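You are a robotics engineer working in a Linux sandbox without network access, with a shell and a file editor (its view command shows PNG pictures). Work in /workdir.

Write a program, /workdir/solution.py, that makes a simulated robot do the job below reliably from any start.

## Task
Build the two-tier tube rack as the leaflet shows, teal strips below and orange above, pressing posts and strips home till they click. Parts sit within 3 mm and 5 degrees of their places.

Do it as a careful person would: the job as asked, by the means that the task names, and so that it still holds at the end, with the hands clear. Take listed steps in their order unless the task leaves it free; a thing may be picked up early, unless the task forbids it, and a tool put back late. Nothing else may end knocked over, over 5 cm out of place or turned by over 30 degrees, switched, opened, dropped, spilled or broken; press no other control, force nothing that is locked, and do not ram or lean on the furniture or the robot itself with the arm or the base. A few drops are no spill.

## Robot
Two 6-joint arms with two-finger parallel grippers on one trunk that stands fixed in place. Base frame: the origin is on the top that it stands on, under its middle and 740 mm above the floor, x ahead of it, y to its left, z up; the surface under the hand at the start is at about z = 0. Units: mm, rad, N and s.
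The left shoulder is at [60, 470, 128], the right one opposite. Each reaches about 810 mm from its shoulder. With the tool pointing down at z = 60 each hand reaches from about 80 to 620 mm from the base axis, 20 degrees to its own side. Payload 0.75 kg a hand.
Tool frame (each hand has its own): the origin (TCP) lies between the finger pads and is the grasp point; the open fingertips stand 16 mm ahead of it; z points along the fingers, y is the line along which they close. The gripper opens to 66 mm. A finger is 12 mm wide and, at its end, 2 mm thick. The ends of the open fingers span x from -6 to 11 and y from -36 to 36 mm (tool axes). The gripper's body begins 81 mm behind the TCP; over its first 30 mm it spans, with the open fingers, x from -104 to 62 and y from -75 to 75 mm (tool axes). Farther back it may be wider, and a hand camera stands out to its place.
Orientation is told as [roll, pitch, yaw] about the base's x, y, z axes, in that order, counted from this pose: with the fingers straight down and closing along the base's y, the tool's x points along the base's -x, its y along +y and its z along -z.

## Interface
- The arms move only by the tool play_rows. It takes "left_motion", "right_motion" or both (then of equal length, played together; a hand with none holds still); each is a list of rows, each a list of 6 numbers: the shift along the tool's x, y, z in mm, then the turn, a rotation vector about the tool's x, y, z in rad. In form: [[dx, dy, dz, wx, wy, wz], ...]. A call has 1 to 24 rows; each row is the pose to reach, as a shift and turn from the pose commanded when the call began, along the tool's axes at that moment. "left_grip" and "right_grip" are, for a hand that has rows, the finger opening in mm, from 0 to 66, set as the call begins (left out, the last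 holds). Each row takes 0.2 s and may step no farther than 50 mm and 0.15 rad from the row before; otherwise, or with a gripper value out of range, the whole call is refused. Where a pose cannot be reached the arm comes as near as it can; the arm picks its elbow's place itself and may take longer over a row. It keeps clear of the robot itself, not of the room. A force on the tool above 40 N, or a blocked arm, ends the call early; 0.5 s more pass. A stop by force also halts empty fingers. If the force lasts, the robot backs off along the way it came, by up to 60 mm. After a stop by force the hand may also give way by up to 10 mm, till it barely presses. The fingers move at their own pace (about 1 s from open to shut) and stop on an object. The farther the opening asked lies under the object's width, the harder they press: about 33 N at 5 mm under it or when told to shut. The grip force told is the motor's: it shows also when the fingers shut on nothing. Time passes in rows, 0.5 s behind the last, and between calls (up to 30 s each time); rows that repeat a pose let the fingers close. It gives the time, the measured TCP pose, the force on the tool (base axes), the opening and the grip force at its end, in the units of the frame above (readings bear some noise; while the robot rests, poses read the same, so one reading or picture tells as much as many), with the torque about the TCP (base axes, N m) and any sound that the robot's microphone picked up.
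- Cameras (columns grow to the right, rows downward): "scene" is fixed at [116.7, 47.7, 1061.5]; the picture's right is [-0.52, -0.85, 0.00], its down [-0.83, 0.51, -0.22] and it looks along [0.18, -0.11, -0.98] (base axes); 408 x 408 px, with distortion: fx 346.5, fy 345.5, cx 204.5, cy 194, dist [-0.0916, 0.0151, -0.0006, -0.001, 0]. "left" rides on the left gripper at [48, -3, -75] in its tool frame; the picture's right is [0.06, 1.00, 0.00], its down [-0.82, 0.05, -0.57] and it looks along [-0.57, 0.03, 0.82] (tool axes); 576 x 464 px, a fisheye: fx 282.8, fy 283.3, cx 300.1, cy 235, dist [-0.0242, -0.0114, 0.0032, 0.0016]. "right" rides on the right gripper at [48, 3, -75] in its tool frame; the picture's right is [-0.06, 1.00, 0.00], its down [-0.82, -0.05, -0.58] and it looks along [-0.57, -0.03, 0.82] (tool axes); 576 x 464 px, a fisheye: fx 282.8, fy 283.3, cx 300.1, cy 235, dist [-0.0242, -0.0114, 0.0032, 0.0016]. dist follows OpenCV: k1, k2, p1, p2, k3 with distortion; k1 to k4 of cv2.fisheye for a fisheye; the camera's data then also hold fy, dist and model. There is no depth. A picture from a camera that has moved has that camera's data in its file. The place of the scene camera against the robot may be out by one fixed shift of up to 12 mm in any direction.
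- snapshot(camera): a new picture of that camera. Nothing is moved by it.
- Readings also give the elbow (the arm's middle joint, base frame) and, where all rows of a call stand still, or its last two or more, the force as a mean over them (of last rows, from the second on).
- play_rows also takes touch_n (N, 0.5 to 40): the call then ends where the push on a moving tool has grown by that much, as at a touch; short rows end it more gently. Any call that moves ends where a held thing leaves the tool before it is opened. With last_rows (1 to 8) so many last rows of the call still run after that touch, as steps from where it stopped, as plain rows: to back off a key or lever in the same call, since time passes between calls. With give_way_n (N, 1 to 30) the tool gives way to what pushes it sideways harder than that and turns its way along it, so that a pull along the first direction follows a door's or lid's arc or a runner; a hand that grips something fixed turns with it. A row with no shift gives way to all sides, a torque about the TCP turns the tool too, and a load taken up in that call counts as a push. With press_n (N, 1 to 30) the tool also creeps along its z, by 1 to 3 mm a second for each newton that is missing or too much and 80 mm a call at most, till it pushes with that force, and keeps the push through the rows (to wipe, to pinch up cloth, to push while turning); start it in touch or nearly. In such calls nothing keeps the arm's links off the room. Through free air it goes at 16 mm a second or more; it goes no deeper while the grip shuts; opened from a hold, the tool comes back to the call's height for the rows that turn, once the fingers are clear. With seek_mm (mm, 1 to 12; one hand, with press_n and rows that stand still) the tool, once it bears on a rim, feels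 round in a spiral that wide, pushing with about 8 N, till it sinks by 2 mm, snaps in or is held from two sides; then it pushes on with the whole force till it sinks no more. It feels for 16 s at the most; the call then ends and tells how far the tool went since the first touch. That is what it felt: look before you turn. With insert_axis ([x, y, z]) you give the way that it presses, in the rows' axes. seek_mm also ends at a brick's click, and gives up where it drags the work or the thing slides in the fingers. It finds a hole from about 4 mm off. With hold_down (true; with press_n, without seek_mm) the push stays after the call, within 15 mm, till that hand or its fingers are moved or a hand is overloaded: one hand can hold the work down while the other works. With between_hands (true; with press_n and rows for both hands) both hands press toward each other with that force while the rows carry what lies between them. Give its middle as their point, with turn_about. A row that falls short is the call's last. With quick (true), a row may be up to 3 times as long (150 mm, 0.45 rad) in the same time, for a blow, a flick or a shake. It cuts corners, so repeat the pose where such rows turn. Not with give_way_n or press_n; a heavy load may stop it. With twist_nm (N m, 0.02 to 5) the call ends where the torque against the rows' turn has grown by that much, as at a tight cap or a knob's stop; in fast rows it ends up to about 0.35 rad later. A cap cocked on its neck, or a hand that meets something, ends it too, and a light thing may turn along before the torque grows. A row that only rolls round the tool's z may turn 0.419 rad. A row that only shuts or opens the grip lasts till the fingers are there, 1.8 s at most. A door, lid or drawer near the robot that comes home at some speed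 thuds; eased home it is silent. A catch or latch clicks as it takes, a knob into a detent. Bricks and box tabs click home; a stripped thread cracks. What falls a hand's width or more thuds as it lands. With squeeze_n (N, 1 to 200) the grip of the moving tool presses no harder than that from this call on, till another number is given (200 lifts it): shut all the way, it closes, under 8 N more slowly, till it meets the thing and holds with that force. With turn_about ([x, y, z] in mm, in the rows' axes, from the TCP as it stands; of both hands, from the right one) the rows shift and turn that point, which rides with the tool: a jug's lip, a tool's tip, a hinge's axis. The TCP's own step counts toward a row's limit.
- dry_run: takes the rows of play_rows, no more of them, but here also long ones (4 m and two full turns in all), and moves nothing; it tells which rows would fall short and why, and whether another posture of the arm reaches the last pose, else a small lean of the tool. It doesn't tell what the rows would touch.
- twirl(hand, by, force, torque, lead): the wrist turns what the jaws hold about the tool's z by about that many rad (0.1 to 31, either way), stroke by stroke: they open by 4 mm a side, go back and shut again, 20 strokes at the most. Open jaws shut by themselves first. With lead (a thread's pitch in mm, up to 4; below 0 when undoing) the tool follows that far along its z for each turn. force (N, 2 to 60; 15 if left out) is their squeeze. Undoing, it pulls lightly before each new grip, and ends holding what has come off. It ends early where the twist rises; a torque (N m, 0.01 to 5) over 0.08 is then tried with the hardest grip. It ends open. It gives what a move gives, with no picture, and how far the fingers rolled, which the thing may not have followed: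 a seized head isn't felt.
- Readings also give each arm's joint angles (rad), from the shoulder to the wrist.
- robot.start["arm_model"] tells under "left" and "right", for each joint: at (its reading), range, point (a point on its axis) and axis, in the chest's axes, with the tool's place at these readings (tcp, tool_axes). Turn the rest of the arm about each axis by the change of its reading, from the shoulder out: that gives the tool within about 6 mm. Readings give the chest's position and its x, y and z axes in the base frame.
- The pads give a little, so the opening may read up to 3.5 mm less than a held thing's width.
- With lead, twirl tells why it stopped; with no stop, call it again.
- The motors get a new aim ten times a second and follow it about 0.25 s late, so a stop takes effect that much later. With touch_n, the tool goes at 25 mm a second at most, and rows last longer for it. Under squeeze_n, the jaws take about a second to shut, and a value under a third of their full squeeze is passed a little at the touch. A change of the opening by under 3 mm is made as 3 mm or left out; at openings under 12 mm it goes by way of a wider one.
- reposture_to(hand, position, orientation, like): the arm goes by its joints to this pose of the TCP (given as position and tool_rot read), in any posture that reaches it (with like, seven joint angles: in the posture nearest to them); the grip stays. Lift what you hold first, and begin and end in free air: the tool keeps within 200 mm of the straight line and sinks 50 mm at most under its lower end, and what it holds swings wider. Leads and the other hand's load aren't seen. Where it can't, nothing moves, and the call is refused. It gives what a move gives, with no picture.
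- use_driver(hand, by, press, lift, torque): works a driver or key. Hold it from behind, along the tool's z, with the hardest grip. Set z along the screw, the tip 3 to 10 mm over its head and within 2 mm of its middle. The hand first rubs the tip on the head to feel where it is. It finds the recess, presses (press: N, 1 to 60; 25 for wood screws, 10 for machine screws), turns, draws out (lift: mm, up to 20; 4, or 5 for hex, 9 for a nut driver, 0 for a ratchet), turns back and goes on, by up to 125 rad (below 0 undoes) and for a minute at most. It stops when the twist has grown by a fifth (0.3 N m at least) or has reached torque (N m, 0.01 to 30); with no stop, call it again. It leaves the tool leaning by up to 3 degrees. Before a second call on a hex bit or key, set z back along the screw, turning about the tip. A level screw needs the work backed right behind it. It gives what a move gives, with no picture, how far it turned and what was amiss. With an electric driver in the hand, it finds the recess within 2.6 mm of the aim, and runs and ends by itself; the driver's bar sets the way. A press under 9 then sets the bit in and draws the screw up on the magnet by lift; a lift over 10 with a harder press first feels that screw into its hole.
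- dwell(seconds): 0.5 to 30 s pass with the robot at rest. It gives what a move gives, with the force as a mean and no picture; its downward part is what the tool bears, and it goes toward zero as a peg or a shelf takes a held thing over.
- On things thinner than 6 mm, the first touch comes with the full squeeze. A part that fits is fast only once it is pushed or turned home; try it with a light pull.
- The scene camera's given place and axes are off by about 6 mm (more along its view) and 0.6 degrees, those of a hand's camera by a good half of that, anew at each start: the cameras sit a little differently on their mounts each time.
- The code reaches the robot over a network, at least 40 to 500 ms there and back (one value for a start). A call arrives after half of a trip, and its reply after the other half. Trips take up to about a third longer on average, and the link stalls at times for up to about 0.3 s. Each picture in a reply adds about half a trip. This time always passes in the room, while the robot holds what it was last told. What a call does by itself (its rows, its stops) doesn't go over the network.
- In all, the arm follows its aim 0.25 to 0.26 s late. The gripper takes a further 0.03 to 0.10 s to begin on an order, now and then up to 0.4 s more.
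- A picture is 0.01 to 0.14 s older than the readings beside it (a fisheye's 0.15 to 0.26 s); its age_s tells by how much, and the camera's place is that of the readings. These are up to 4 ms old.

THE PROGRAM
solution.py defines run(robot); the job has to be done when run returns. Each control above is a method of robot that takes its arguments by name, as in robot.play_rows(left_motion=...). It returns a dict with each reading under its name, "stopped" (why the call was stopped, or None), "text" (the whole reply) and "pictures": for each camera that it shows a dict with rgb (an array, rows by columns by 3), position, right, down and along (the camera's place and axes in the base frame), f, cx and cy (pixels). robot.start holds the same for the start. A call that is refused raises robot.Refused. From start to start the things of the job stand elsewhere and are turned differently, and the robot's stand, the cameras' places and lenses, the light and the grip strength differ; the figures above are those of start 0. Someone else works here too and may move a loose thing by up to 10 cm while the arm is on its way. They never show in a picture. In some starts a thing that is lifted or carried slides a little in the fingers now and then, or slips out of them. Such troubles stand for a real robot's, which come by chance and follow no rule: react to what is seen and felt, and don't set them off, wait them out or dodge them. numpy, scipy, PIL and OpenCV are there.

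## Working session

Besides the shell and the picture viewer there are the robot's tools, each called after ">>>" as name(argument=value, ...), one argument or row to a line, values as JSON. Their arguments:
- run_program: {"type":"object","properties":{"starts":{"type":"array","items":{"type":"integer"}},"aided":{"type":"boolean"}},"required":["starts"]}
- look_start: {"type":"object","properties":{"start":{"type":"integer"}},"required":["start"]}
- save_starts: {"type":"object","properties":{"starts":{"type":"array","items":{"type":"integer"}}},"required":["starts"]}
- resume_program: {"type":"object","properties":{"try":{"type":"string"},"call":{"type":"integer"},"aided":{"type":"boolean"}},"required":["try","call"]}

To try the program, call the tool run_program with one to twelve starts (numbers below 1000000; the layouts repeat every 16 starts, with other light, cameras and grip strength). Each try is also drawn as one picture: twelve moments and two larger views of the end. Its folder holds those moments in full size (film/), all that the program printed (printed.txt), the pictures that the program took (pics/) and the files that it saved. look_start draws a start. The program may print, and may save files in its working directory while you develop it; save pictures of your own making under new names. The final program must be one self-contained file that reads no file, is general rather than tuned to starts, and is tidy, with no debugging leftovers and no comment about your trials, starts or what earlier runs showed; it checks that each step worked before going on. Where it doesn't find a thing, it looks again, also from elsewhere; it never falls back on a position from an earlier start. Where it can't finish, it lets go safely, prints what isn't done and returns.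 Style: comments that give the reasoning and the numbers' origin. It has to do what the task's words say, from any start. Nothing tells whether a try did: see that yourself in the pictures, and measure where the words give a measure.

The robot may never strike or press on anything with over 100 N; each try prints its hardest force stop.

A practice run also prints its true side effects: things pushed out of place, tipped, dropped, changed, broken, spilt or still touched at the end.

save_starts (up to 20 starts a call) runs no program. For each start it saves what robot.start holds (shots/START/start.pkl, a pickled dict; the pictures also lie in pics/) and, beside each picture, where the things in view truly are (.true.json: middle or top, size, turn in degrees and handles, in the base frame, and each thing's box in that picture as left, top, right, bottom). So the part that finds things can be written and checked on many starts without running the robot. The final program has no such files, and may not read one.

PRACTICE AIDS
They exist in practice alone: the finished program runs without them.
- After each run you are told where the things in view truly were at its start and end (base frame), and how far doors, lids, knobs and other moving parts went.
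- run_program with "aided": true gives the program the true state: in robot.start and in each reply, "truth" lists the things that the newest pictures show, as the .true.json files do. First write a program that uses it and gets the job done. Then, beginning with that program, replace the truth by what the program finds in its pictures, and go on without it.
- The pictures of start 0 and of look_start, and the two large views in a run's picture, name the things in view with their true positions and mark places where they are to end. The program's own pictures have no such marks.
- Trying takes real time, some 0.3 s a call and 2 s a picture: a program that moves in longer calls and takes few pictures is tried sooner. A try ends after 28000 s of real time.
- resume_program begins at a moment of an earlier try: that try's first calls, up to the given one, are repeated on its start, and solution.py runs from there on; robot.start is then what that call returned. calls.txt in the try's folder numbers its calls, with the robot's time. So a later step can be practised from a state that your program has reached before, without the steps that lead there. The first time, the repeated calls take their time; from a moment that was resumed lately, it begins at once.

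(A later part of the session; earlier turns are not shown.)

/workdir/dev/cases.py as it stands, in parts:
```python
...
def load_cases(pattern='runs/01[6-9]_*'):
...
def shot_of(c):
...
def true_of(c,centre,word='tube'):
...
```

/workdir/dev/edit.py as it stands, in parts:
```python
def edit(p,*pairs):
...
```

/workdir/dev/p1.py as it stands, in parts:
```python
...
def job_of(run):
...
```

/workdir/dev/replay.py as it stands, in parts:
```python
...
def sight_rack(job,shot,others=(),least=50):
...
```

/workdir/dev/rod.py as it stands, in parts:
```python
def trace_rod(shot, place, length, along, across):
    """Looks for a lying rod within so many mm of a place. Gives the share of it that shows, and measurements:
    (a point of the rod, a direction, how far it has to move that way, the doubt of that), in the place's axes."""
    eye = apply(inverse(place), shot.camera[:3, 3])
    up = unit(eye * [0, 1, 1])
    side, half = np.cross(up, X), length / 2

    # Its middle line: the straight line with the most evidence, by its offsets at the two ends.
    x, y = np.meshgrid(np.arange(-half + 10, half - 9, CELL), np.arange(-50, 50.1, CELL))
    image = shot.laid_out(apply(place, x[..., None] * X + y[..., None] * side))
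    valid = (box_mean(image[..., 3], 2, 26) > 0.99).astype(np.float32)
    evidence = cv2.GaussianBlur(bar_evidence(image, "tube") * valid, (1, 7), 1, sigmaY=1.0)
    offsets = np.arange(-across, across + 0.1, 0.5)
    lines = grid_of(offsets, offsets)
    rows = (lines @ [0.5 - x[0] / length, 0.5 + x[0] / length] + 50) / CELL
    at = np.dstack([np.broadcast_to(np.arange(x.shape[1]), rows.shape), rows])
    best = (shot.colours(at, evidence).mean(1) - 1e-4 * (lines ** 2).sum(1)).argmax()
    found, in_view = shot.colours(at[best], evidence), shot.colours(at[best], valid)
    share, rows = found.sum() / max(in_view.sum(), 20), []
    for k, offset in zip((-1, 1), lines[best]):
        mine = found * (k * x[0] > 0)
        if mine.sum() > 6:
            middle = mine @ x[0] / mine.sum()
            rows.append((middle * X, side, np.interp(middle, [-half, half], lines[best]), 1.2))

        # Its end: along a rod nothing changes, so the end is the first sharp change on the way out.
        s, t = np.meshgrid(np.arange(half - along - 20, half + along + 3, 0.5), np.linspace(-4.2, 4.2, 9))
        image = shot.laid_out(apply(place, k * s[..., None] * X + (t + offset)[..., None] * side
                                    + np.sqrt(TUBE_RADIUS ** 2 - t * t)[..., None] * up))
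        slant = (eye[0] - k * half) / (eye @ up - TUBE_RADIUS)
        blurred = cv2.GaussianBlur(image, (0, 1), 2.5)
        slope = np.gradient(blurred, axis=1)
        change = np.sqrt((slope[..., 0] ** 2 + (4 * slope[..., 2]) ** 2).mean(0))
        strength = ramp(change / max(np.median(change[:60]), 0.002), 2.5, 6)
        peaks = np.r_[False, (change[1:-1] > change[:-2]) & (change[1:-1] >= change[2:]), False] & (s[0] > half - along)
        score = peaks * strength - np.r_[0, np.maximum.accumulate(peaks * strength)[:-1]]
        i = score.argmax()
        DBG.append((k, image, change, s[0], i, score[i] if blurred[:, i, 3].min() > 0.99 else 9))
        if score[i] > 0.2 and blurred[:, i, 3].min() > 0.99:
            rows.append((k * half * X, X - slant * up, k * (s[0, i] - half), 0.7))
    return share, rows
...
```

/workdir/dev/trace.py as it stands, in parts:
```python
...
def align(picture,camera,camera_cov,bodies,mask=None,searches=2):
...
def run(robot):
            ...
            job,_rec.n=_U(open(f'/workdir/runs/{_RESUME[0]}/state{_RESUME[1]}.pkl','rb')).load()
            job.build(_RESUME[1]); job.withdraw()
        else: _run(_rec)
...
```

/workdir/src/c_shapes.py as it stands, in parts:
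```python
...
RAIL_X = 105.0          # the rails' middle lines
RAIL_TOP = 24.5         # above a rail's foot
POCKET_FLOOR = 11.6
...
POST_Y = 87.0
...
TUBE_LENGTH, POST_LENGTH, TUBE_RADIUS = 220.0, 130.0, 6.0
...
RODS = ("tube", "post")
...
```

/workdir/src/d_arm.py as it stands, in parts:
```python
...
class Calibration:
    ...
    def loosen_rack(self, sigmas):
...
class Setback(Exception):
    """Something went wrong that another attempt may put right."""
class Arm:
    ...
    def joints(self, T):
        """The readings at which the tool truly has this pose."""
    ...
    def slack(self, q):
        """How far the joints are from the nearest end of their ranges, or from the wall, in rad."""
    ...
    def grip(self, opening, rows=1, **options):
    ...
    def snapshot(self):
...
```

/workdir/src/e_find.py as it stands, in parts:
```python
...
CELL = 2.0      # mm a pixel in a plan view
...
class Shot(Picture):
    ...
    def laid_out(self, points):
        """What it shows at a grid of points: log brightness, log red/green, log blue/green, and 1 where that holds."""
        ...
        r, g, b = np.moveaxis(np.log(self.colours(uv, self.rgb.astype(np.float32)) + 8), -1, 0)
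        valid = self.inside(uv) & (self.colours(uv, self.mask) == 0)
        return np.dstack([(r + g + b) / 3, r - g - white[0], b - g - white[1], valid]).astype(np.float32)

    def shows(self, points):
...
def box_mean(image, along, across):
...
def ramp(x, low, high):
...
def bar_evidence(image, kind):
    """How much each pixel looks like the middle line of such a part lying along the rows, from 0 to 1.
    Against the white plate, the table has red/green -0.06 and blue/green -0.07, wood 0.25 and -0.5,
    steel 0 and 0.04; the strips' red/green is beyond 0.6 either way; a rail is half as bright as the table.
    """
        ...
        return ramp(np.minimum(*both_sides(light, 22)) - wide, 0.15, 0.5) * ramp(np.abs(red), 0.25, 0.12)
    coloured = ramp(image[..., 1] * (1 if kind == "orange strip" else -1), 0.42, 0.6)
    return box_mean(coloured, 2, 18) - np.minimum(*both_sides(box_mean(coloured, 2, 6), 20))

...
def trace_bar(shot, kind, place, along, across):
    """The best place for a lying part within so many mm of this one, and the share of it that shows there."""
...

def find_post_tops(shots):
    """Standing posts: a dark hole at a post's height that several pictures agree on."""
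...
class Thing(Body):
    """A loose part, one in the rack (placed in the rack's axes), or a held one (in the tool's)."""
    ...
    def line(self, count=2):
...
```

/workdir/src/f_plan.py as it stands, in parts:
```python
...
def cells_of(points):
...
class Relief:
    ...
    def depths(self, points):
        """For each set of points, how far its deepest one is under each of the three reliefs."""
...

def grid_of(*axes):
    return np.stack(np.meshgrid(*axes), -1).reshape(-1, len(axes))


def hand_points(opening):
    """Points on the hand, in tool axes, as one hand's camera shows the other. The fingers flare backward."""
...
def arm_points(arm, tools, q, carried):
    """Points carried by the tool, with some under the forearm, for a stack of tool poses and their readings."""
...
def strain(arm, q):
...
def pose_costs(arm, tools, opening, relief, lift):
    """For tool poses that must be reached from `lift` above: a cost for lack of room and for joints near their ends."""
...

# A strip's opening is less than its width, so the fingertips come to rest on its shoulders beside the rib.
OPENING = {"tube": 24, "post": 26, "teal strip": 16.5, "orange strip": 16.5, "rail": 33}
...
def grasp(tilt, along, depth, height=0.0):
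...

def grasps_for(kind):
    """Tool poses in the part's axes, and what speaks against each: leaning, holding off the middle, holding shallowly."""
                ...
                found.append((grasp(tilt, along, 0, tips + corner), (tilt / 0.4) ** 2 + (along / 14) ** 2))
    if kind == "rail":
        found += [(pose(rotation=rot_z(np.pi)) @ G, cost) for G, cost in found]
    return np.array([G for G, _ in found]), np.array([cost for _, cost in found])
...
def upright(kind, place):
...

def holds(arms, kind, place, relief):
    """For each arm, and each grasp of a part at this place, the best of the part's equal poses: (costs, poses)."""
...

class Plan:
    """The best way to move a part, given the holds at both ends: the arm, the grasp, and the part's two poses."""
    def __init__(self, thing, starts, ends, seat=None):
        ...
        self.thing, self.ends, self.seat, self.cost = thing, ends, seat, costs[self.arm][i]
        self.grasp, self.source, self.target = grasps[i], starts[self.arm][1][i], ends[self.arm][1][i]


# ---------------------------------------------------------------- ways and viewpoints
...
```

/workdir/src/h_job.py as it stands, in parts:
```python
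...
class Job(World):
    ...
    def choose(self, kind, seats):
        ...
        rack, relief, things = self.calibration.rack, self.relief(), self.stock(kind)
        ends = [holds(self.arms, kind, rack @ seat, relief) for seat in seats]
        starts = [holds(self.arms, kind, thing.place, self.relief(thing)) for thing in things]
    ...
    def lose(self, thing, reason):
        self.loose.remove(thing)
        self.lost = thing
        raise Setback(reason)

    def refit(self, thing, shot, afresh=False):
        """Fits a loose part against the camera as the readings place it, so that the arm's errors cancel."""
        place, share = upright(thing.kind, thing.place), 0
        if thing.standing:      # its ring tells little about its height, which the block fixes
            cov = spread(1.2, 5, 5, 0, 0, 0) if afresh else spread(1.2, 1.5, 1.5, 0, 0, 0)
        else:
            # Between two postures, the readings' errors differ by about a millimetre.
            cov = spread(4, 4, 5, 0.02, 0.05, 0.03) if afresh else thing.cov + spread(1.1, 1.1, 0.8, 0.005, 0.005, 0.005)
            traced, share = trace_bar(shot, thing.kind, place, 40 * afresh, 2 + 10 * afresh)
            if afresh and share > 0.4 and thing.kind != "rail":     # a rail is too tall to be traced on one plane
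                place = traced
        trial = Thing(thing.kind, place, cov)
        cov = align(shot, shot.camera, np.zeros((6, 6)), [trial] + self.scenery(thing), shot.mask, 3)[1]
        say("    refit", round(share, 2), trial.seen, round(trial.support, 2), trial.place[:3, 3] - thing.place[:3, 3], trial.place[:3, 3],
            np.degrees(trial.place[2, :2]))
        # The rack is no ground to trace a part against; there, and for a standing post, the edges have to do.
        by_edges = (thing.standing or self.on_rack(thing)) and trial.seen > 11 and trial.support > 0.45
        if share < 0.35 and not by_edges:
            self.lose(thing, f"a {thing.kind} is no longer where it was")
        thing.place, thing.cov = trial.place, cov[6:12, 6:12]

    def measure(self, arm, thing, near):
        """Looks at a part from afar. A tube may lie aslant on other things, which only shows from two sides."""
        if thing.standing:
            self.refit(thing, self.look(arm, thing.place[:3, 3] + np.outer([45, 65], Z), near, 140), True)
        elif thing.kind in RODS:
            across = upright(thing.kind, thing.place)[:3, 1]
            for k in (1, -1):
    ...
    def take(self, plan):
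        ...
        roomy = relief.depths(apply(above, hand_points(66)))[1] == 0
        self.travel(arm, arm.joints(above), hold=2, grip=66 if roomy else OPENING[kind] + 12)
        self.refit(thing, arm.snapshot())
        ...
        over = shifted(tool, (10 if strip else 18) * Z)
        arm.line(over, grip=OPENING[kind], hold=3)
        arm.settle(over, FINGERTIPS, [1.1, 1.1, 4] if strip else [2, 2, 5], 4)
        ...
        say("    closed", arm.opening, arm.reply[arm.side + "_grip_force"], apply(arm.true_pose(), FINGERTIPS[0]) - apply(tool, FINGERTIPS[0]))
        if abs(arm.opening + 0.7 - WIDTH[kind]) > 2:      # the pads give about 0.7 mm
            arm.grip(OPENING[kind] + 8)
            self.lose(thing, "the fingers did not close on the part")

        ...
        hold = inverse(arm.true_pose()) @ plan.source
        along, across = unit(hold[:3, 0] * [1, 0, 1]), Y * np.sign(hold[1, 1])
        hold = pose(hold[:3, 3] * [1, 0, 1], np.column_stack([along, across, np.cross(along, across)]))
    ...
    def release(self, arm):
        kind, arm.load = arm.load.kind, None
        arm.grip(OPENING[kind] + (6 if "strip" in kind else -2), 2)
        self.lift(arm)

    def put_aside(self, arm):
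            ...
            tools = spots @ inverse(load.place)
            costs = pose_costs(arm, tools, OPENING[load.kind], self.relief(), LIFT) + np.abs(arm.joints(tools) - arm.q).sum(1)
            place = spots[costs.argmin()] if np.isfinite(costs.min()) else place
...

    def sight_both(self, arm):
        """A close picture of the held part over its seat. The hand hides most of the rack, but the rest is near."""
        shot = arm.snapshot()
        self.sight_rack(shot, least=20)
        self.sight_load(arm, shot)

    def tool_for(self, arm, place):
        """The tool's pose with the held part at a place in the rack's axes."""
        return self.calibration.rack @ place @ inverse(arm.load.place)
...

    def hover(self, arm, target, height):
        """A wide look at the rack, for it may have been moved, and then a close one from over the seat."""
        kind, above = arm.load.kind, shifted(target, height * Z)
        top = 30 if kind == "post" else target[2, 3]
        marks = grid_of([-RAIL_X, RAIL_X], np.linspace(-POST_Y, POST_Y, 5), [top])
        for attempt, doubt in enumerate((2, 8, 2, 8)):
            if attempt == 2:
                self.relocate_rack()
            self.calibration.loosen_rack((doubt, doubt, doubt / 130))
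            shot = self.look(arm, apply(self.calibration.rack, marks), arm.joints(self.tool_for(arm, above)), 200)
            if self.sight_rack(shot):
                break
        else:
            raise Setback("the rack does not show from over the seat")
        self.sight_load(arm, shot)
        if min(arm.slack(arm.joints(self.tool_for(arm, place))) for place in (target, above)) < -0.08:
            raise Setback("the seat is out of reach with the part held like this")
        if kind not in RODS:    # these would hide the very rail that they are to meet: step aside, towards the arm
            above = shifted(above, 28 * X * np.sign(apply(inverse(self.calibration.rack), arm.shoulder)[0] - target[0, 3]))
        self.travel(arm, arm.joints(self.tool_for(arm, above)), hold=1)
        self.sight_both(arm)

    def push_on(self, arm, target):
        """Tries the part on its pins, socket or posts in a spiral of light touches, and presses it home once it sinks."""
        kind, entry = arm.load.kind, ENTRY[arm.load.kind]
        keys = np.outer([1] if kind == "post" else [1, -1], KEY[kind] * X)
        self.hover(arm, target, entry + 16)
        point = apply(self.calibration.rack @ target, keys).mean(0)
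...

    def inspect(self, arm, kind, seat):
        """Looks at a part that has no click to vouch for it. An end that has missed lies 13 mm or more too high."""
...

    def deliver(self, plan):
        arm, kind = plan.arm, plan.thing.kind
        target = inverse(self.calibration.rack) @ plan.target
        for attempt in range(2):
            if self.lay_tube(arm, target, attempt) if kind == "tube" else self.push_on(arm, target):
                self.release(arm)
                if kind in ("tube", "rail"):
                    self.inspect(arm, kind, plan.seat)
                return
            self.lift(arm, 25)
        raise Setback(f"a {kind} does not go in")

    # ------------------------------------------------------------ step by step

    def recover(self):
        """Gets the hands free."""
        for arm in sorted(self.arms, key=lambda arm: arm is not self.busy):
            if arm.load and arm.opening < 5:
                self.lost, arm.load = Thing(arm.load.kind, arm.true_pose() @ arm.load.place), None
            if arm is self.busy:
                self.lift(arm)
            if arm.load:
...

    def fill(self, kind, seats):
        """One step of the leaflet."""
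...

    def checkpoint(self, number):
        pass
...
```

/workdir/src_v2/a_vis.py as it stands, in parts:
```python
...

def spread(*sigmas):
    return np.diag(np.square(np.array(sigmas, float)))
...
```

```bash
cd /workdir; sleep 420; cat dev/replay.out | cut -c1-60 | grep -c start; python3 dev/v9.py
```

```text
16
842 769 hidden of last 0 of 290
wall [-1.27 -0.83 -0.68 -0.26  0.02  0.08  0.27]
rib [0.   0.   0.01 0.06 0.13 0.19 0.34]
tube [0.2  0.4  0.5  0.78 1.   1.08 1.17]
slant [-0.36 -0.26 -0.04  0.59  1.52  1.91  2.24]
[[ 16.    11.   585.   -28.     1.     1.    -0.61   0.05  -1.49   0.43]
 [ 16.    11.   585.   -28.    -1.     1.    -0.24   0.05  -0.9    0.71]
 [ 16.    11.   610.   -28.     1.     1.    -0.65   0.04  -1.55   0.79]
 [ 16.    11.   610.   -28.    -1.     1.    -0.29   0.04  -0.83   0.46]
 [ 18.     2.   889.     0.     1.     1.    -0.34   0.73  -1.05  -0.2 ]
 [ 18.     2.   889.     0.    -1.     1.    -0.26   0.01   0.85   1.89]
 [ 18.    33.   107.   -28.     1.     1.    -0.62   0.13  -1.22   0.68]
 [ 18.    33.   107.   -28.    -1.     1.     1.45   0.12   1.1    0.41]
 [ 18.    33.   144.   -28.     1.     1.    -0.41   0.02  -1.02   0.19]
 [ 18.    33.   144.   -28.    -1.     0.     0.11   0.13   0.08   1.14]
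 [ 18.    33.   146.   -28.     1.     1.    -0.1    0.06  -0.91   0.26]
 [ 18.    33.   146.   -28.    -1.     0.     0.14   0.06   0.12   1.15]
 [ 18.    33.   175.   -28.     1.     1.    -0.34   0.07  -0.99   0.27]
 [ 18.    33.   175.   -28.    -1.     1.     1.44   0.15   1.01   0.95]
 [ 18.    33.   203.   -28.     1.     1.    -0.67   0.12  -1.37   0.82]
 [ 18.    33.   203.   -28.    -1.     1.     1.32   0.02   0.78   0.44]
 [ 18.    33.   908.    28.     1.     1.    -0.49   0.06   0.89   0.95]
 [ 18.    33.   908.    28.    -1.     1.     1.73   1.09   1.14   0.34]
 [ 18.    33.   935.    28.     1.     1.    -0.46   0.06   0.7    0.54]
 [ 18.    33.   935.    28.    -1.     0.     1.5    0.21   1.2    0.61]]
```

```bash
cd /workdir; cat > dev/v10.py <<'E'
exec(open('/workdir/dev/cases.py').read())
C=[c for c in load_cases('runs/018_*') if c['what']=='load' and c['kind']=='tube']
seqs={}
for c in C: seqs.setdefault((c['run'],c['lid']),[]).append(c)
R=[]
for key,q in seqs.items():
    c=q[min(1,len(q)-1)]; tb=[t for t in c['truth'] if 'rack base' in t['name']]
    if not tb: continue
    off=np.r_[c['rack'][:2,3]-tb[0]['centre'][:2],0]; row=[]
    for place in (q[0]['place'],c['after']):
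        W=c['tool']@place; t=true_of(c,W[:3,3]-off); d=W[:3,3]-off-t['centre']; tilt=np.degrees(max(t['foot_top_z'][1]-t['foot_top_z'][0]-13.5,0)/220)
        row+=[d@W[:3,0]*np.sign(place[0,0]),d[2],abs(np.degrees(W[2,0]))-tilt]
    R.append(row)
    if max(abs(row[3]),abs(row[4]))>2.6 or abs(row[5])>1.3: print(key[0][9:],c['n'],np.array(row).round(1),'tilt',round(tilt,1))
R=np.array(R); print(len(R),np.median(R,0),1.48*np.median(abs(R-np.median(R,0)),0))
E
python3 dev/v10.py; python3 dev/dist.py runs/018_* | cut -c1-130 | head -50
```

```text
0 140 [ 0.3  2.6 -1.   0.3  2.7 -1.1] tilt 1.2
0 214 [2.9 4.  0.1 3.  3.6 0.4] tilt 0.1
0 599 [-4.1 -7.7 -0.2 -3.4 -7.  -2.1] tilt 2.5
2 879 [ 6.6 -5.4  0.   6.6 -5.3  0.2] tilt 0.0
33 88 [-7.7 -5.4  0.5 -8.2 -4.2  0.2] tilt 0.0
33 123 [2.9 0.3 0.2 2.9 0.6 0.2] tilt 0.1
33 162 [2.1 3.3 0.5 2.6 2.8 0.2] tilt 0.0
33 869 [-0.4  2.8  0.2 -0.3  2.9  0. ] tilt 0.1
33 897 [-4.4 -9.3 -0.5 -5.3 -7.2 -1.1] tilt 1.4
36 87 [ 0.5 -3.  -1.9  0.8 -2.6 -1.5] tilt 2.0
36 177 [ 1.1  0.6 -1.2  1.1  0.6 -1.4] tilt 1.4
36 776 [-1.9  2.4 -0.2 -2.2 -4.5  1.1] tilt 2.0
7 97 [ 0.1  1.9 -1.  -0.   2.6 -1.1] tilt 1.2
7 124 [ 0.8  3.6 -0.3  0.1  4.5 -1.1] tilt 1.4
7 827 [-1.   6.  -3.7 -2.3  6.4 -4.3] tilt 4.3
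8 61 [0.4 3.1 0.1 0.4 3.3 0.2] tilt 0.0
8 181 [ 1.1  4.  -0.9  1.3  3.7 -1.2] tilt 1.2
8 698 [-0.1  2.8 -0.4 -1.   3.6 -1.4] tilt 1.7
78 [-0.07  0.44  0.02 -0.03  0.59  0.  ] [0.89 0.97 0.28 0.94 1.01 0.32]
== 018_start0 832
  58 slid tube [4. 0. 2.] down [0.  0.1 1. ] since 57 dz 141
  88 slid tube [ 5. -1. -1.] down [ 0. -0.  1.] since 87 dz 163
  689 slid tube [ 4.  4. -1.] down [ 0.3 -0.3  0.9] since 688 dz 296
== 018_start11 1057
  135 new place post [ 490. -510.   71.] nearest known [ 448. -491.   71.] hand at 317
  547 new place rail [154. 253.  17.] nearest known [107. 206.  17.] hand at 97
  1009 slid rail [ 0.  0. -5.] down [0. 0. 1.] since 1008 dz -4
  1048 slid rail [ 1. -1. -4.] down [-0.2 -0.   1. ] since 1047 dz -4
== 018_start2 2625
== 018_start33 1557
  664 slid post [9. 1. 1.] down [-0.2  0.1  1. ] since 663 dz 1
  698 slid post [7. 7. 1.] down [-0.5 -0.1  0.9] since 697 dz 67
  767 slid rail [ 6. -5.  1.] down [0.1 0.2 1. ] since 766 dz 186
  865 slid tube [-5.  7. -2.] down [-0.2 -0.1  1. ] since 864 dz 191
  919 new place tube [ 260. -238.   52.] nearest known [ 259. -240.    6.] hand at 74
  1395 slid rail [-1. -1. -4.] down [ 0.2 -0.   1. ] since 1394 dz -4
== 018_start36 912
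  47 new place post [ 444. -439.   71.] nearest known [ 398. -434.   71.] hand at 351
  121 slid tube [-4. -2.  2.] down [0.2 0.  1. ] since 120 dz 156
  476 slid post [ 4.  2. -1.] down [-0.2 -0.1  1. ] since 475 dz 57
  518 slid post [-5. -2. -2.] down [-0.4  0.   0.9] since 517 dz 65
  560 slid post [-4. -3. -1.] down [-0.3 -0.2  0.9] since 559 dz 27
  827 slid tube [5. 1. 1.] down [-0.4 -0.   0.9] since 826 dz 172
== 018_start6 271
== 018_start7 921
  822 new place tube [ 186. -452.   52.] nearest known [ 186. -453.    6.] hand at 74
  823 new place tube [ 212. -176.  284.] nearest known [ 358. -151.  243.] hand at 75
== 018_start8 840
  7 new place post [ 463. -525.   71.] nearest known [ 418. -536.   71.] hand at 378
  301 slid post [-3.  4. -3.] down [-0.3 -0.1  1. ] since 300 dz 1
  468 slid post [-4. -2. -1.] down [0.1 0.1 1. ] since 467 dz 18
```

```bash
cd /workdir; rm -rf src_v3; cp -r src src_v3; cat dev/edit.py; cat > /tmp/e1.py <<'E'
exec(open('/workdir/dev/edit.py').read())
edit('e_find.py',
("def find_post_tops(shots):", '''def trace_rod(shot, place, length, along, across):
    """Looks for a lying rod within so many mm of a place. Gives the share of it that shows, and measurements:
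    (a point of it, a direction, how far the point has to move that way, the doubt of that), in the place's axes."""
    eye = apply(inverse(place), shot.camera[:3, 3])
    up = unit(eye * [0, 1, 1])
    side, half = np.cross(up, X), length / 2

    # Its middle is the straight line with the most evidence; lines are told by their offsets at the two ends.
    x, y = np.meshgrid(np.arange(10 - half, half - 9, CELL), np.arange(-50, 50.1, CELL))
    image = shot.laid_out(apply(place, x[..., None] * X + y[..., None] * side))
    valid = (box_mean(image[..., 3], 2, 26) > 0.99).astype(np.float32)
    evidence = cv2.GaussianBlur(bar_evidence(image, "tube") * valid, (1, 7), 1, sigmaY=1.0)
    lines = grid_of(*[np.arange(-across, across + 0.1, 0.5)] * 2)
    rows = (lines @ [0.5 - x[0] / length, 0.5 + x[0] / length] + 50) / CELL
    at = np.dstack([np.broadcast_to(np.arange(x.shape[1]), rows.shape), rows])
    best = (shot.colours(at, evidence).mean(1) - 1e-4 * (lines ** 2).sum(1)).argmax()
    found, measured = shot.colours(at[best], evidence), []
    for k, offset in zip((-1, 1), lines[best]):
        mine = found * (k * x[0] > 0)
        if mine.sum() > 6:
            middle = mine @ x[0] / mine.sum()
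            measured.append((middle * X, side, np.interp(middle, [-half, half], lines[best]), 1.2))

        # Along a rod only the grain changes, so its end is the first change on the way out that is well above that.
        s, t = np.meshgrid(np.arange(half - along - 20, half + along + 3, 0.5), np.linspace(-4.2, 4.2, 9))
        skin = k * s[..., None] * X + (t + offset)[..., None] * side + np.sqrt(TUBE_RADIUS ** 2 - t * t)[..., None] * up
        image = cv2.GaussianBlur(shot.laid_out(apply(place, skin)), (0, 1), 2.5)
        change = np.sqrt(((np.gradient(image, axis=1) * [1, 0, 4, 0]) ** 2).sum(2).mean(0))
        peaks = np.r_[False, (change[1:-1] > change[:-2]) & (change[1:-1] >= change[2:]), False] & (s[0] > half - along)
        strength = peaks * ramp(change / max(np.median(change[:60]), 0.002), 2.5, 6)
        lead = strength - np.r_[0, np.maximum.accumulate(strength)[:-1]]
        end = lead.argmax()
        if lead[end] > 0.2 and image[:, end, 3].min() > 0.99:
            slant = (eye[0] - k * half) / (eye @ up - TUBE_RADIUS)
            measured.append((k * half * X, X - slant * up, k * (s[0, end] - half), 0.7))
    return found.sum() / max(shot.colours(at[best], valid).sum(), 20), measured


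def fit_rod(shot, place, cov, length, along, across):
    """Joins a rod's measurements with what was known of it: its new place and covariance, and the share that shows."""
    step = np.zeros(6)
    for _ in range(2):
        share, measured = trace_rod(shot, nudged(place, step), length, along, across)
        moves = np.array([np.r_[way, np.cross(point, way)] / doubt for point, way, _, doubt in measured]).reshape(-1, 6)
        misses = np.array([by / doubt for _, _, by, doubt in measured]) + moves @ step
        likely = misses ** 2 < 4 ** 2 * (np.diag(moves @ cov @ moves.T) + 1)
        moves, misses = moves[likely], misses[likely]
        gain = cov @ moves.T @ np.linalg.inv(moves @ cov @ moves.T + np.eye(len(moves)))
        step = gain @ misses
    say("      rod", len(measured), likely.sum(), np.array([m[2] for m in measured]))
    return nudged(place, step), cov - gain @ moves @ cov, share


def pocket_filled(shot, seat, k):
    """Whether a tube's end lies in its pocket; None if that is hidden.

    In its pocket it is about twice as bright as the rail, and lower than the rail's top, which stays dark all round.
    Anywhere else it covers some of the back wall or of a rib, or leaves the pocket dark.
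    """
    top = RAIL_TOP - POCKET_FLOOR - TUBE_RADIUS
    wall, ribs, tube = [shot.laid_out(apply(seat, (grid_of(x, y, [z]) * [k, 1, 1]).reshape(len(y), -1, 3))) for x, y, z in (
        (np.arange(111, 115.1, 0.5), [-3, 0, 3], top), ([99, 103, 107], [-12, -9.5, 9.5, 12], top),
        ([100, 103, 106], np.linspace(-3, 3, 5), 5.5))]
    if min(image[..., 3].min() for image in (wall, ribs, tube)) < 0.99:
        return None
    rail = np.median(ribs[..., 0])
    covered = max(wall[..., 0].min(1).max(), np.median(ribs[..., 0], 1).max())
    return bool(covered - rail < 0.55 and tube[..., 0].mean() - rail > -0.1)


def find_post_tops(shots):'''),
("""        valid = self.inside(uv) & (self.colours(uv, self.mask) == 0)
""","""        r += 0.2 * ramp(r - np.log(263), -0.06, -0.01) * ramp(r - b, 0.3, 0.6)       # a burnt-out red is redder than it reads
        valid = self.inside(uv) & (self.colours(uv, self.mask) == 0)
"""),
)
s=open('/workdir/src/f_plan.py').read()
g='''def grid_of(*axes):
    return np.stack(np.meshgrid(*axes), -1).reshape(-1, len(axes))


'''
assert g in s; open('/workdir/src/f_plan.py','w').write(s.replace(g,''))
edit('a_vis.py',("def spread(", g+"def spread("))
E
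python3 /tmp/e1.py; cat > dev/v11.py <<'E'
exec(open('/workdir/dev/cases.py').read())
C=[c for c in load_cases() if c['what']=='refit' and c['kind']=='orange strip']
seen=set()
for c in C:
    shot=shot_of(c); p=c.get('after',c['place']); g=grid_of(np.linspace(-66,66,23),[-7.5,7.5],[8]).reshape(2,-1,3); im=shot.laid_out(apply(p,g)); ok=im[...,3]>0.99
    rgb=shot.colours(shot.pixels(apply(inverse(shot.camera)@p,g)))[ok]
    sh=trace_bar(shot,'orange strip',p,0,2)[1]
    if sh<0.6 and (c['run'],round(p[0,3],-1)) not in seen: seen.add((c['run'],round(p[0,3],-1))); print(c['run'],c['n'],round(sh,2),np.percentile(im[ok][:,1],[20,50,80]),np.percentile(im[ok][:,2],[20,50,80]),np.median(rgb,0).round(),c['white'])
print(len(C))
E
python3 dev/v11.py
```

```text
def edit(p,*pairs):
    p='/workdir/src/'+p; s=open(p).read()
    for a,b in pairs:
        key=a[0] if isinstance(a,tuple) else a
        if s.count(key)!=1: print('!!! NOT APPLIED',p,repr(key[:70]),s.count(key)); continue
        if isinstance(a,tuple):
            i=s.index(a[0]); j=s.index(a[1],i) if a[1] else len(s); s=s[:i]+b+s[j:]
        else: s=s.replace(a,b)
    open(p,'w').write(s)
018_start11 1020 0.52 [0.51 0.56 0.59] [-0.67 -0.44 -0.3 ] [196. 114.  67.] [-0.04  0.02]
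018_start2 901 0.34 [0.44 0.53 0.58] [-0.76 -0.4  -0.29] [223. 125.  59.] [-0.02 -0.02]
018_start33 937 0.58 [0.53 0.58 0.59] [-0.71 -0.53 -0.47] [190. 100.  44.] [ 0.02 -0.03]
018_start33 1120 0.5 [-0.01  0.26  0.62] [-0.62 -0.23 -0.04] [204. 156. 113.] [ 0.02 -0.03]
018_start33 1175 0.57 [0.5  0.57 0.58] [-0.71 -0.55 -0.34] [207. 115.  54.] [ 0.02 -0.03]
018_start33 1436 -0.3 [-0.05 -0.05 -0.04] [-0.07 -0.06 -0.06] [134. 129. 110.] [ 0.09 -0.08]
018_start33 1500 -0.3 [-0.04 -0.01  0.01] [-0.07 -0.06 -0.01] [93. 89. 76.] [ 0.09 -0.08]
018_start7 843 0.11 [0.43 0.45 0.55] [-0.48 -0.27 -0.24] [163.  90.  57.] [ 0.05 -0.04]
018_start8 741 0.55 [-0.02  0.59  0.62] [-0.72 -0.67 -0.08] [111.  66.  34.] [-0.07  0.05]
79
```

```bash
cd /workdir; cat > /tmp/e2.py <<'E'
exec(open('/workdir/dev/edit.py').read())
edit('e_find.py',
("""    coloured = ramp(image[..., 1] * (1 if kind == "orange strip" else -1), 0.42, 0.6)
""","""    red, blue = image[..., 1], image[..., 2]
    coloured = ramp(red + 0.3 * blue, 0.2, 0.32) if kind == "orange strip" else ramp(-red, 0.35, 0.55)
"""),
("steel 0 and 0.04; the strips' red/green is beyond 0.6 either way; a rail is half as bright as the table.",
 "steel 0 and 0.04, orange 0.55 and -0.3 to -0.7; teal has red/green -0.6; a rail is half as bright as the table."))

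edit('f_plan.py',
(("# A strip's opening is less than its width", "LIFT = "), '''# The width of what the fingers close on, and their opening on the way there. A strip's opening is less than its
# whole width, so the fingertips come to rest on its shoulders beside the rib.
SPAN = {"tube": (12, 24), "post": (12, 26), "teal strip": (11.2, 16.5), "orange strip": (11.2, 16.5), "rail": (19.9, 33)}
CROSSWISE_SPAN = (55.6, 66)
'''),
("def grasps_for(kind):", '''def crosswise(grasps):
    return np.abs(grasps[..., 0, 1]) > 0.5


def grasps_for(kind):'''),
("""    if kind == "rail":
        found += [(pose""", """            if kind != "rail":      # along a wall there is no room for the crossbar: take the rib by its ends
                found.append((pose(rotation=rot_z(np.pi / 2)) @ grasp(tilt, 0, 0, tips + corner), 3 + (tilt / 0.4) ** 2))
    if kind == "rail":
        found += [(pose"""),
(("def holds(arms, kind, place, relief):", "class Plan:"), '''def holds(arms, kind, place, relief, seated=False):
    """For each arm, and each grasp of a part at this place, the best of the part's equal poses: (costs, poses)."""
    (turns, dislike), grasps = TURNS[kind], GRASPS[kind][0]
    places, found = upright(kind, place) @ turns, {}
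    for arm in arms:
        costs = np.full((len(grasps), len(turns)), np.inf)
        # Held crosswise, a strip could tip between the fingers as it is pressed: that only serves to lay it elsewhere.
        for group, (_, opening) in ((~crosswise(grasps), SPAN[kind]), (crosswise(grasps) & (not seated), CROSSWISE_SPAN)):
            if group.any():
                tools = (places[None] @ grasps[group, None]).reshape(-1, 4, 4)
                costs[group] = pose_costs(arm, tools, opening, relief, LIFT).reshape(-1, len(turns)) + dislike
        found[arm] = costs.min(1), places[costs.argmin(1)]
    return found


'''),
("""        self.grasp, self.source, self.target = grasps[i], starts[self.arm][1][i], ends[self.arm][1][i]
""","""        self.grasp, self.source, self.target = grasps[i], starts[self.arm][1][i], ends[self.arm][1][i]
        self.width, self.opening = CROSSWISE_SPAN if crosswise(self.grasp) else SPAN[thing.kind]
"""))

edit('h_job.py',
("ends = [holds(self.arms, kind, rack @ seat, relief) for seat in seats]","ends = [holds(self.arms, kind, rack @ seat, relief, seated=True) for seat in seats]"),
(("    def refit(self, thing, shot, afresh=False):","    def measure("), '''    def refit(self, thing, shot, afresh=False):
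        """Fits a loose part against the camera as the readings place it, so that the arm's errors cancel."""
        kind, place, share = thing.kind, upright(thing.kind, thing.place), 0
        if thing.standing:      # its ring tells little about its height, which the block fixes
            cov = spread(1.2, 5, 5, 0, 0, 0) if afresh else spread(1.2, 1.5, 1.5, 0, 0, 0)
        elif afresh:
            cov = spread(8, 8, 10, 0, 0.08, 0.04) if kind in RODS else spread(4, 4, 5, 0.02, 0.05, 0.03)
        else:                   # between two postures, the readings' errors differ by about a millimetre
            cov = thing.cov + spread(1.1, 1.1, 0.8, 0.005, 0.005, 0.005)
        if not thing.standing and not self.on_rack(thing):      # the rack is no ground to trace a part against
            traced, share = trace_bar(shot, kind, place, 40 * afresh, 2 + 10 * afresh)
            if afresh and share > 0.4 and kind != "rail":       # a rail is too tall to be traced on one plane
                place = traced
        if kind in RODS and not thing.standing:
            place, cov, share = fit_rod(shot, place, cov, thing.length, 25 if afresh else 14, 10 if afresh else 7)
            there = share > (0.25 if self.on_rack(thing) else 0.45)
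        else:
            trial = Thing(kind, place, cov)
            cov = align(shot, shot.camera, np.zeros((6, 6)), [trial] + self.scenery(thing), shot.mask, 3)[1][6:12, 6:12]
            place, there = trial.place, share > 0.35 or trial.seen > 11 and trial.support > (0.33 if thing.standing else 0.45)
            say("      edges", trial.seen, round(trial.support, 2))
        say("    refit", round(share, 2), place[:3, 3] - thing.place[:3, 3], place[:3, 3], np.degrees(place[2, :2]))
        if not there:
            self.lose(thing, f"a {kind} is no longer where it was")
        thing.place, thing.cov = place, cov

'''),
("grip=66 if roomy else OPENING[kind] + 12)","grip=66 if roomy else min(plan.opening + 12, 66))"),
("arm.line(over, grip=OPENING[kind], hold=3)","arm.line(over, grip=plan.opening, hold=3)"),
("""        if abs(arm.opening + 0.7 - WIDTH[kind]) > 2:      # the pads give about 0.7 mm
            arm.grip(OPENING[kind] + 8)
""","""        if abs(arm.opening + 0.7 - plan.width) > 2:       # the pads give about 0.7 mm
            arm.grip(min(plan.opening + 8, 66))
"""),
(("        along, across = unit(hold[:3, 0] * [1, 0, 1]), Y * np.sign(hold[1, 1])","        self.loose.remove(thing)\n        doubt"),
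'''        hold = pose(hold[:3, 3] * [1, 0, 1], rot_vec(np.cross(hold[:3, :3] @ plan.grasp[:3, 1], Y)) @ hold[:3, :3])
        along = hold[:3, 0]
'''),
("""        kind, arm.load = arm.load.kind, None
        arm.grip(OPENING[kind] + (6 if "strip" in kind else -2), 2)
""","""        arm.load = None
        arm.grip(min(arm.opening + 11.5, 66), 2)
"""),
("pose_costs(arm, tools, OPENING[load.kind], self.relief(), LIFT)","pose_costs(arm, tools, arm.opening + 11.5, self.relief(), LIFT)"),
(("    def inspect(self, arm, kind, seat):","    def deliver("), '''    def inspect_rail(self, arm, seat):
        """A rail has no click to vouch for it. An end that has missed its post lies 13 mm or more too high."""
        for _ in range(2):
            self.calibration.loosen_rack((2, 2, 0.015))
            rack = self.calibration.rack
            rail = Thing("rail", rack @ seat, spread(2, 2, 5, 0.02, 0.05, 0.02))
            self.sight_rack(self.look(arm, rail.line(5)), [rail])
            off = apply(inverse(rack), rail.line()) - Thing("rail", seat).line()
            say("    check", rail.seen, round(rail.support, 2), *off)
            if off[:, 2].max() < 7.5 and rail.support > 0.4:
                return
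        self.loose.append(rail)
        raise Setback("a rail is not in its seat")

    def inspect_tubes(self, arm, wanted):
        """Looks at the ends of the tubes of one tier, till each end of those `wanted` has been seen in its pocket.

        A tube that shows out of its pocket twice, or once with no picture to the contrary, is taken to be loose again.
        """
        tier = [part for part in self.built if part.kind == "tube" and part.place[2, 3] == wanted[0].place[2, 3]]
        votes = {(part, k): 0 for part in tier for k in (1, -1)}
        for _ in range(4):
            open_ends = [(part, k) for (part, k), vote in votes.items() if vote == -1 or vote == 0 and part in wanted]
            if not open_ends:
                break
            ends = np.array([part.place[:3, 3] + k * x * X for part, k in open_ends for x in (95, 115)])
            shot = self.look_at_rack(arm, ends)
            for part, k in votes:
                votes[part, k] += {True: 1, None: 0, False: -1}[pocket_filled(shot, self.calibration.rack @ part.place, k)]
            say("    pockets", [(int(part.place[1, 3]), vote) for (part, k), vote in votes.items() if vote < 1])
        astray = [part for part in tier if min(votes[part, 1], votes[part, -1]) < 0]
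        for part in astray:
            self.built.remove(part)
            self.loose.append(Thing("tube", shifted(self.calibration.rack @ part.place, 7 * Z)))
        if astray:
            raise Setback("a tube is not in its pockets")

'''),
(("    def deliver(self, plan):","    # ------------------------------------------------------------ step by step"), '''    def deliver(self, plan):
        """Brings the held part into its seat, and checks that it is there."""
        arm, kind = plan.arm, plan.thing.kind
        target = inverse(self.calibration.rack) @ plan.target
        for attempt in range(2):
            if self.lay_tube(arm, target, attempt) if kind == "tube" else self.push_on(arm, target):
                break
            self.lift(arm, 25)
        else:
            if "strip" in kind:     # a tube that sticks out would be in its way
                self.put_aside(arm)
                self.inspect_tubes(arm, [part for part in self.built if part.kind == "tube"][-5:])
            raise Setback(f"a {kind} does not go in")
        self.release(arm)
        if kind == "rail":
            self.inspect_rail(arm, plan.seat)
        self.built.append(Thing(kind, plan.seat))
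        if kind == "tube":
            self.inspect_tubes(arm, self.built[-1:])

'''),
(("    def sight_both(self, arm):","    def tool_for("), '''    def sight_both(self, arm):
        """A close picture of the held part over its seat; False if the rack does not show where it should."""
        shot = arm.snapshot()
        there = self.sight_rack(shot, least=14)     # the hand hides most of the rack, but the rest is near
        self.sight_load(arm, shot)
        return there

'''),
(("    def hover(self, arm, target, height):","    def push_on("), '''    def hover(self, arm, target, height):
        """A wide look at the rack, and then a close one from over the seat; once more, if the two disagree."""
        kind, over = arm.load.kind, shifted(target, height * Z)
        marks = grid_of([-RAIL_X, RAIL_X], np.linspace(-POST_Y, POST_Y, 5), [30 if kind == "post" else target[2, 3]])
        for _ in range(2):
            self.sight_load(arm, self.look_at_rack(arm, marks, over))
            if min(arm.slack(arm.joints(self.tool_for(arm, place))) for place in (target, over)) < -0.08:
                raise Setback("the seat is out of reach with the part held like this")
            # A strip or a rail would hide the very rail that it is to meet: it steps aside, towards the arm.
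            side = np.sign(apply(inverse(self.calibration.rack), arm.shoulder)[0] - target[0, 3]) * (kind not in RODS)
            self.travel(arm, arm.joints(self.tool_for(arm, shifted(over, 28 * side * X))), hold=1)
            if self.sight_both(arm):
                break

    def look_at_rack(self, arm, points, held_at=None):
        """A picture of these points of the rack, measured against the rack, which may have been pushed or moved."""
        for attempt, doubt in enumerate((2, 8, 2, 8)):
            if attempt == 2:
                self.relocate_rack()
            self.calibration.loosen_rack((doubt, doubt, doubt / 130))
            near = None if held_at is None else arm.joints(self.tool_for(arm, held_at))
            shot = self.look(arm, apply(self.calibration.rack, points), near, 200)
            if self.sight_rack(shot):
                return shot
        raise Setback("the rack does not show from close by")

'''),
(("    def fill(self, kind, seats):","    def checkpoint("), '''    def open_step(self):
        """The first step of the leaflet that is not done: its number, the kind of part, and the empty seats."""
        for number, (kind, seats) in enumerate(STEPS):
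            seats = [seat for seat in seats if not any(np.allclose(part.place[:3, 3], seat[:3, 3]) for part in self.built)]
            if seats:
                return number, kind, seats

    def build(self):
        """Moves part after part. Each step may take 8 more moves than it has seats, twice over for relays."""
        moves, trouble = [0] * len(STEPS), None
        while step := self.open_step():
            number, kind, seats = step
            if not moves[number] and not trouble:
                self.checkpoint(number)
            moves[number] += 1
            if moves[number] > 2 * len(STEPS[number][1]) + 8:
                raise Failed(f"a {kind} could not be put in ({trouble})")
            try:
                if trouble:
                    self.recover()
                    trouble = None
                self.search(kind, len(seats))
                plan = self.take(self.choose(kind, seats))
                self.lift(plan.arm)
                if plan.seat is None:
                    self.set_down(plan.arm, plan.target)
                else:
                    self.deliver(plan)
            except Setback as setback:
                say("SETBACK", setback)
                trouble = setback
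        self.checkpoint(len(STEPS))

'''))
E
python3 /tmp/e2.py; sed -i 's/job.build(_RESUME\[1\])/job.build()/' dev/trace.py; grep -n "OPENING\|WIDTH" src/*.py; python3 dev/build.py; python3 dev/v11.py; time python3 dev/p1.py 22 30
```

```text
018_start33 1436 -0.3 [-0.05 -0.05 -0.04] [-0.07 -0.06 -0.06] [134. 129. 110.] [ 0.09 -0.08]
018_start33 1500 -0.3 [-0.04 -0.01  0.01] [-0.07 -0.06 -0.01] [93. 89. 76.] [ 0.09 -0.08]
018_start33 1554 0.59 [0.13 0.53 0.59] [-0.66 -0.33 -0.18] [246. 137.  91.] [ 0.02 -0.03]
79
6 tu:r2 r1 r3 r3 r3 | te:l1 r8R r0 | po:l2/39 l0/18 r0/10 r0/10 | ra:r0 l2 | tu:r2 l3 l4 r5 l5 | or:l2 r3 4
14 tu:l3 l0 r2 l3 l3 | te:r0 l0 | po:r3/54 r1/39 r0/10 r0/10 | ra:r0 l0 | tu:r1 r3 r4 r18 l24 | or:l0 r30 8
real	0m14.189s
user	0m14.963s
sys	0m0.128s
```

```bash
cd /workdir; cat > dev/p2.py <<'E'
import sys; A=sys.argv[1:]; sys.argv=sys.argv[:1]
exec(open('/workdir/dev/p1.py').read())
j=job_of('runs/009_start'+A[0]); limit=float(A[1])
for kind,seats in STEPS:
    seats=list(seats)
    for _ in range(8):
        if not (seats and j.stock(kind)): break
        p=j.choose(kind,seats)
        if p.cost>limit:
            arm=p.arm; print(kind,arm.side,round(p.cost,1),'at',p.thing.place[:3,3],'dir',p.thing.place[:3,0],'grasp',p.grasp[:3,2],p.grasp[:3,3],'relay',p.seat is None)
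            for nm,pl,rel in (('src',p.source,j.relief(p.thing)),('dst',p.target,j.relief())):
                T=(pl@p.grasp)[None]; q=arm.joints(T); pts=arm_points(arm,T,q,hand_points(p.opening))[0]; d=rel.levels[0][tuple(cells_of(pts).T)]-np.maximum(pts[:,2],0); i=d.argmax()
                print('  ',nm,pose_costs(arm,T,p.opening,rel,LIFT),'strain',strain(arm,q),'depths',np.ravel(rel.depths(pts[None])),'worst',pts[i],apply(inverse(T[0]),pts[i]))
            H=j.relief().levels[0]; im=cv2.applyColorMap((np.sqrt(H/200).clip(0,1)*255).astype('uint8'),cv2.COLORMAP_JET)
            for r,c in cells_of(apply(p.source@p.grasp,hand_points(p.opening))): im[r,c]=255
            cv2.imwrite(f'/workdir/pics/relief_{kind[:2]}{len(seats)}.png',cv2.resize(im[::-1,::-1],None,fx=1.5,fy=1.5))
        j.loose.remove(p.thing)
        if p.seat is None: j.loose.append(Thing(kind,p.target))
        else: j.built.append(Thing(kind,p.seat)); seats=[s for s in seats if s is not p.seat]
E
python3 dev/p2.py 30 12; python3 dev/mont.py pics/relief_tu2.png shots/14/pics/*scene.png -s 1 -c 2 -o pics/m.png
```

```text
tube right 17.5 at [ 373.18 -285.86   14.78] dir [ 0.02  1.   -0.02] grasp [ 0.34  0.   -0.94] [-1.1   0.   12.67] relay False
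   src [13.92] strain [0.] depths [16.39 16.39 20.41] worst [ 360.43 -289.07   11.61] [ 8.3 12.  16. ]
   dst [2.23] strain [0.] depths [ 0.    6.87 10.2 ] worst [376.82   1.02 151.06] [-8.16 20.42  0.  ]
tube left 24.2 at [347.39 275.73   1.78] dir [0.   1.   0.01] grasp [-0.34  0.   -0.94] [27.3   0.   10.42] relay False
   src [20.29] strain [0.] depths [28. 28. 28.] worst [335.46 299.16  -3.11] [-1.6 12.  16. ]
   dst [2.51] strain [0.] depths [ 0.    8.49 10.17] worst [404.37  10.68 150.55] [13.26 20.42  0.  ]
orange strip right 30.4 at [539.56   4.16  -0.32] dir [ 0.07  1.   -0.  ] grasp [-0.64  0.   -0.77] [12.81  0.   22.05] relay False
   src [27.12] strain [0.12] depths [69.42 69.42 78.79] worst [458.43 -69.39  71.18] [-19. -75. -81.]
   dst [0.22] strain [0.] depths [0.   0.74 0.74] worst [ 399.43 -117.82  151.26] [-1.6   8.25 16.  ]
```

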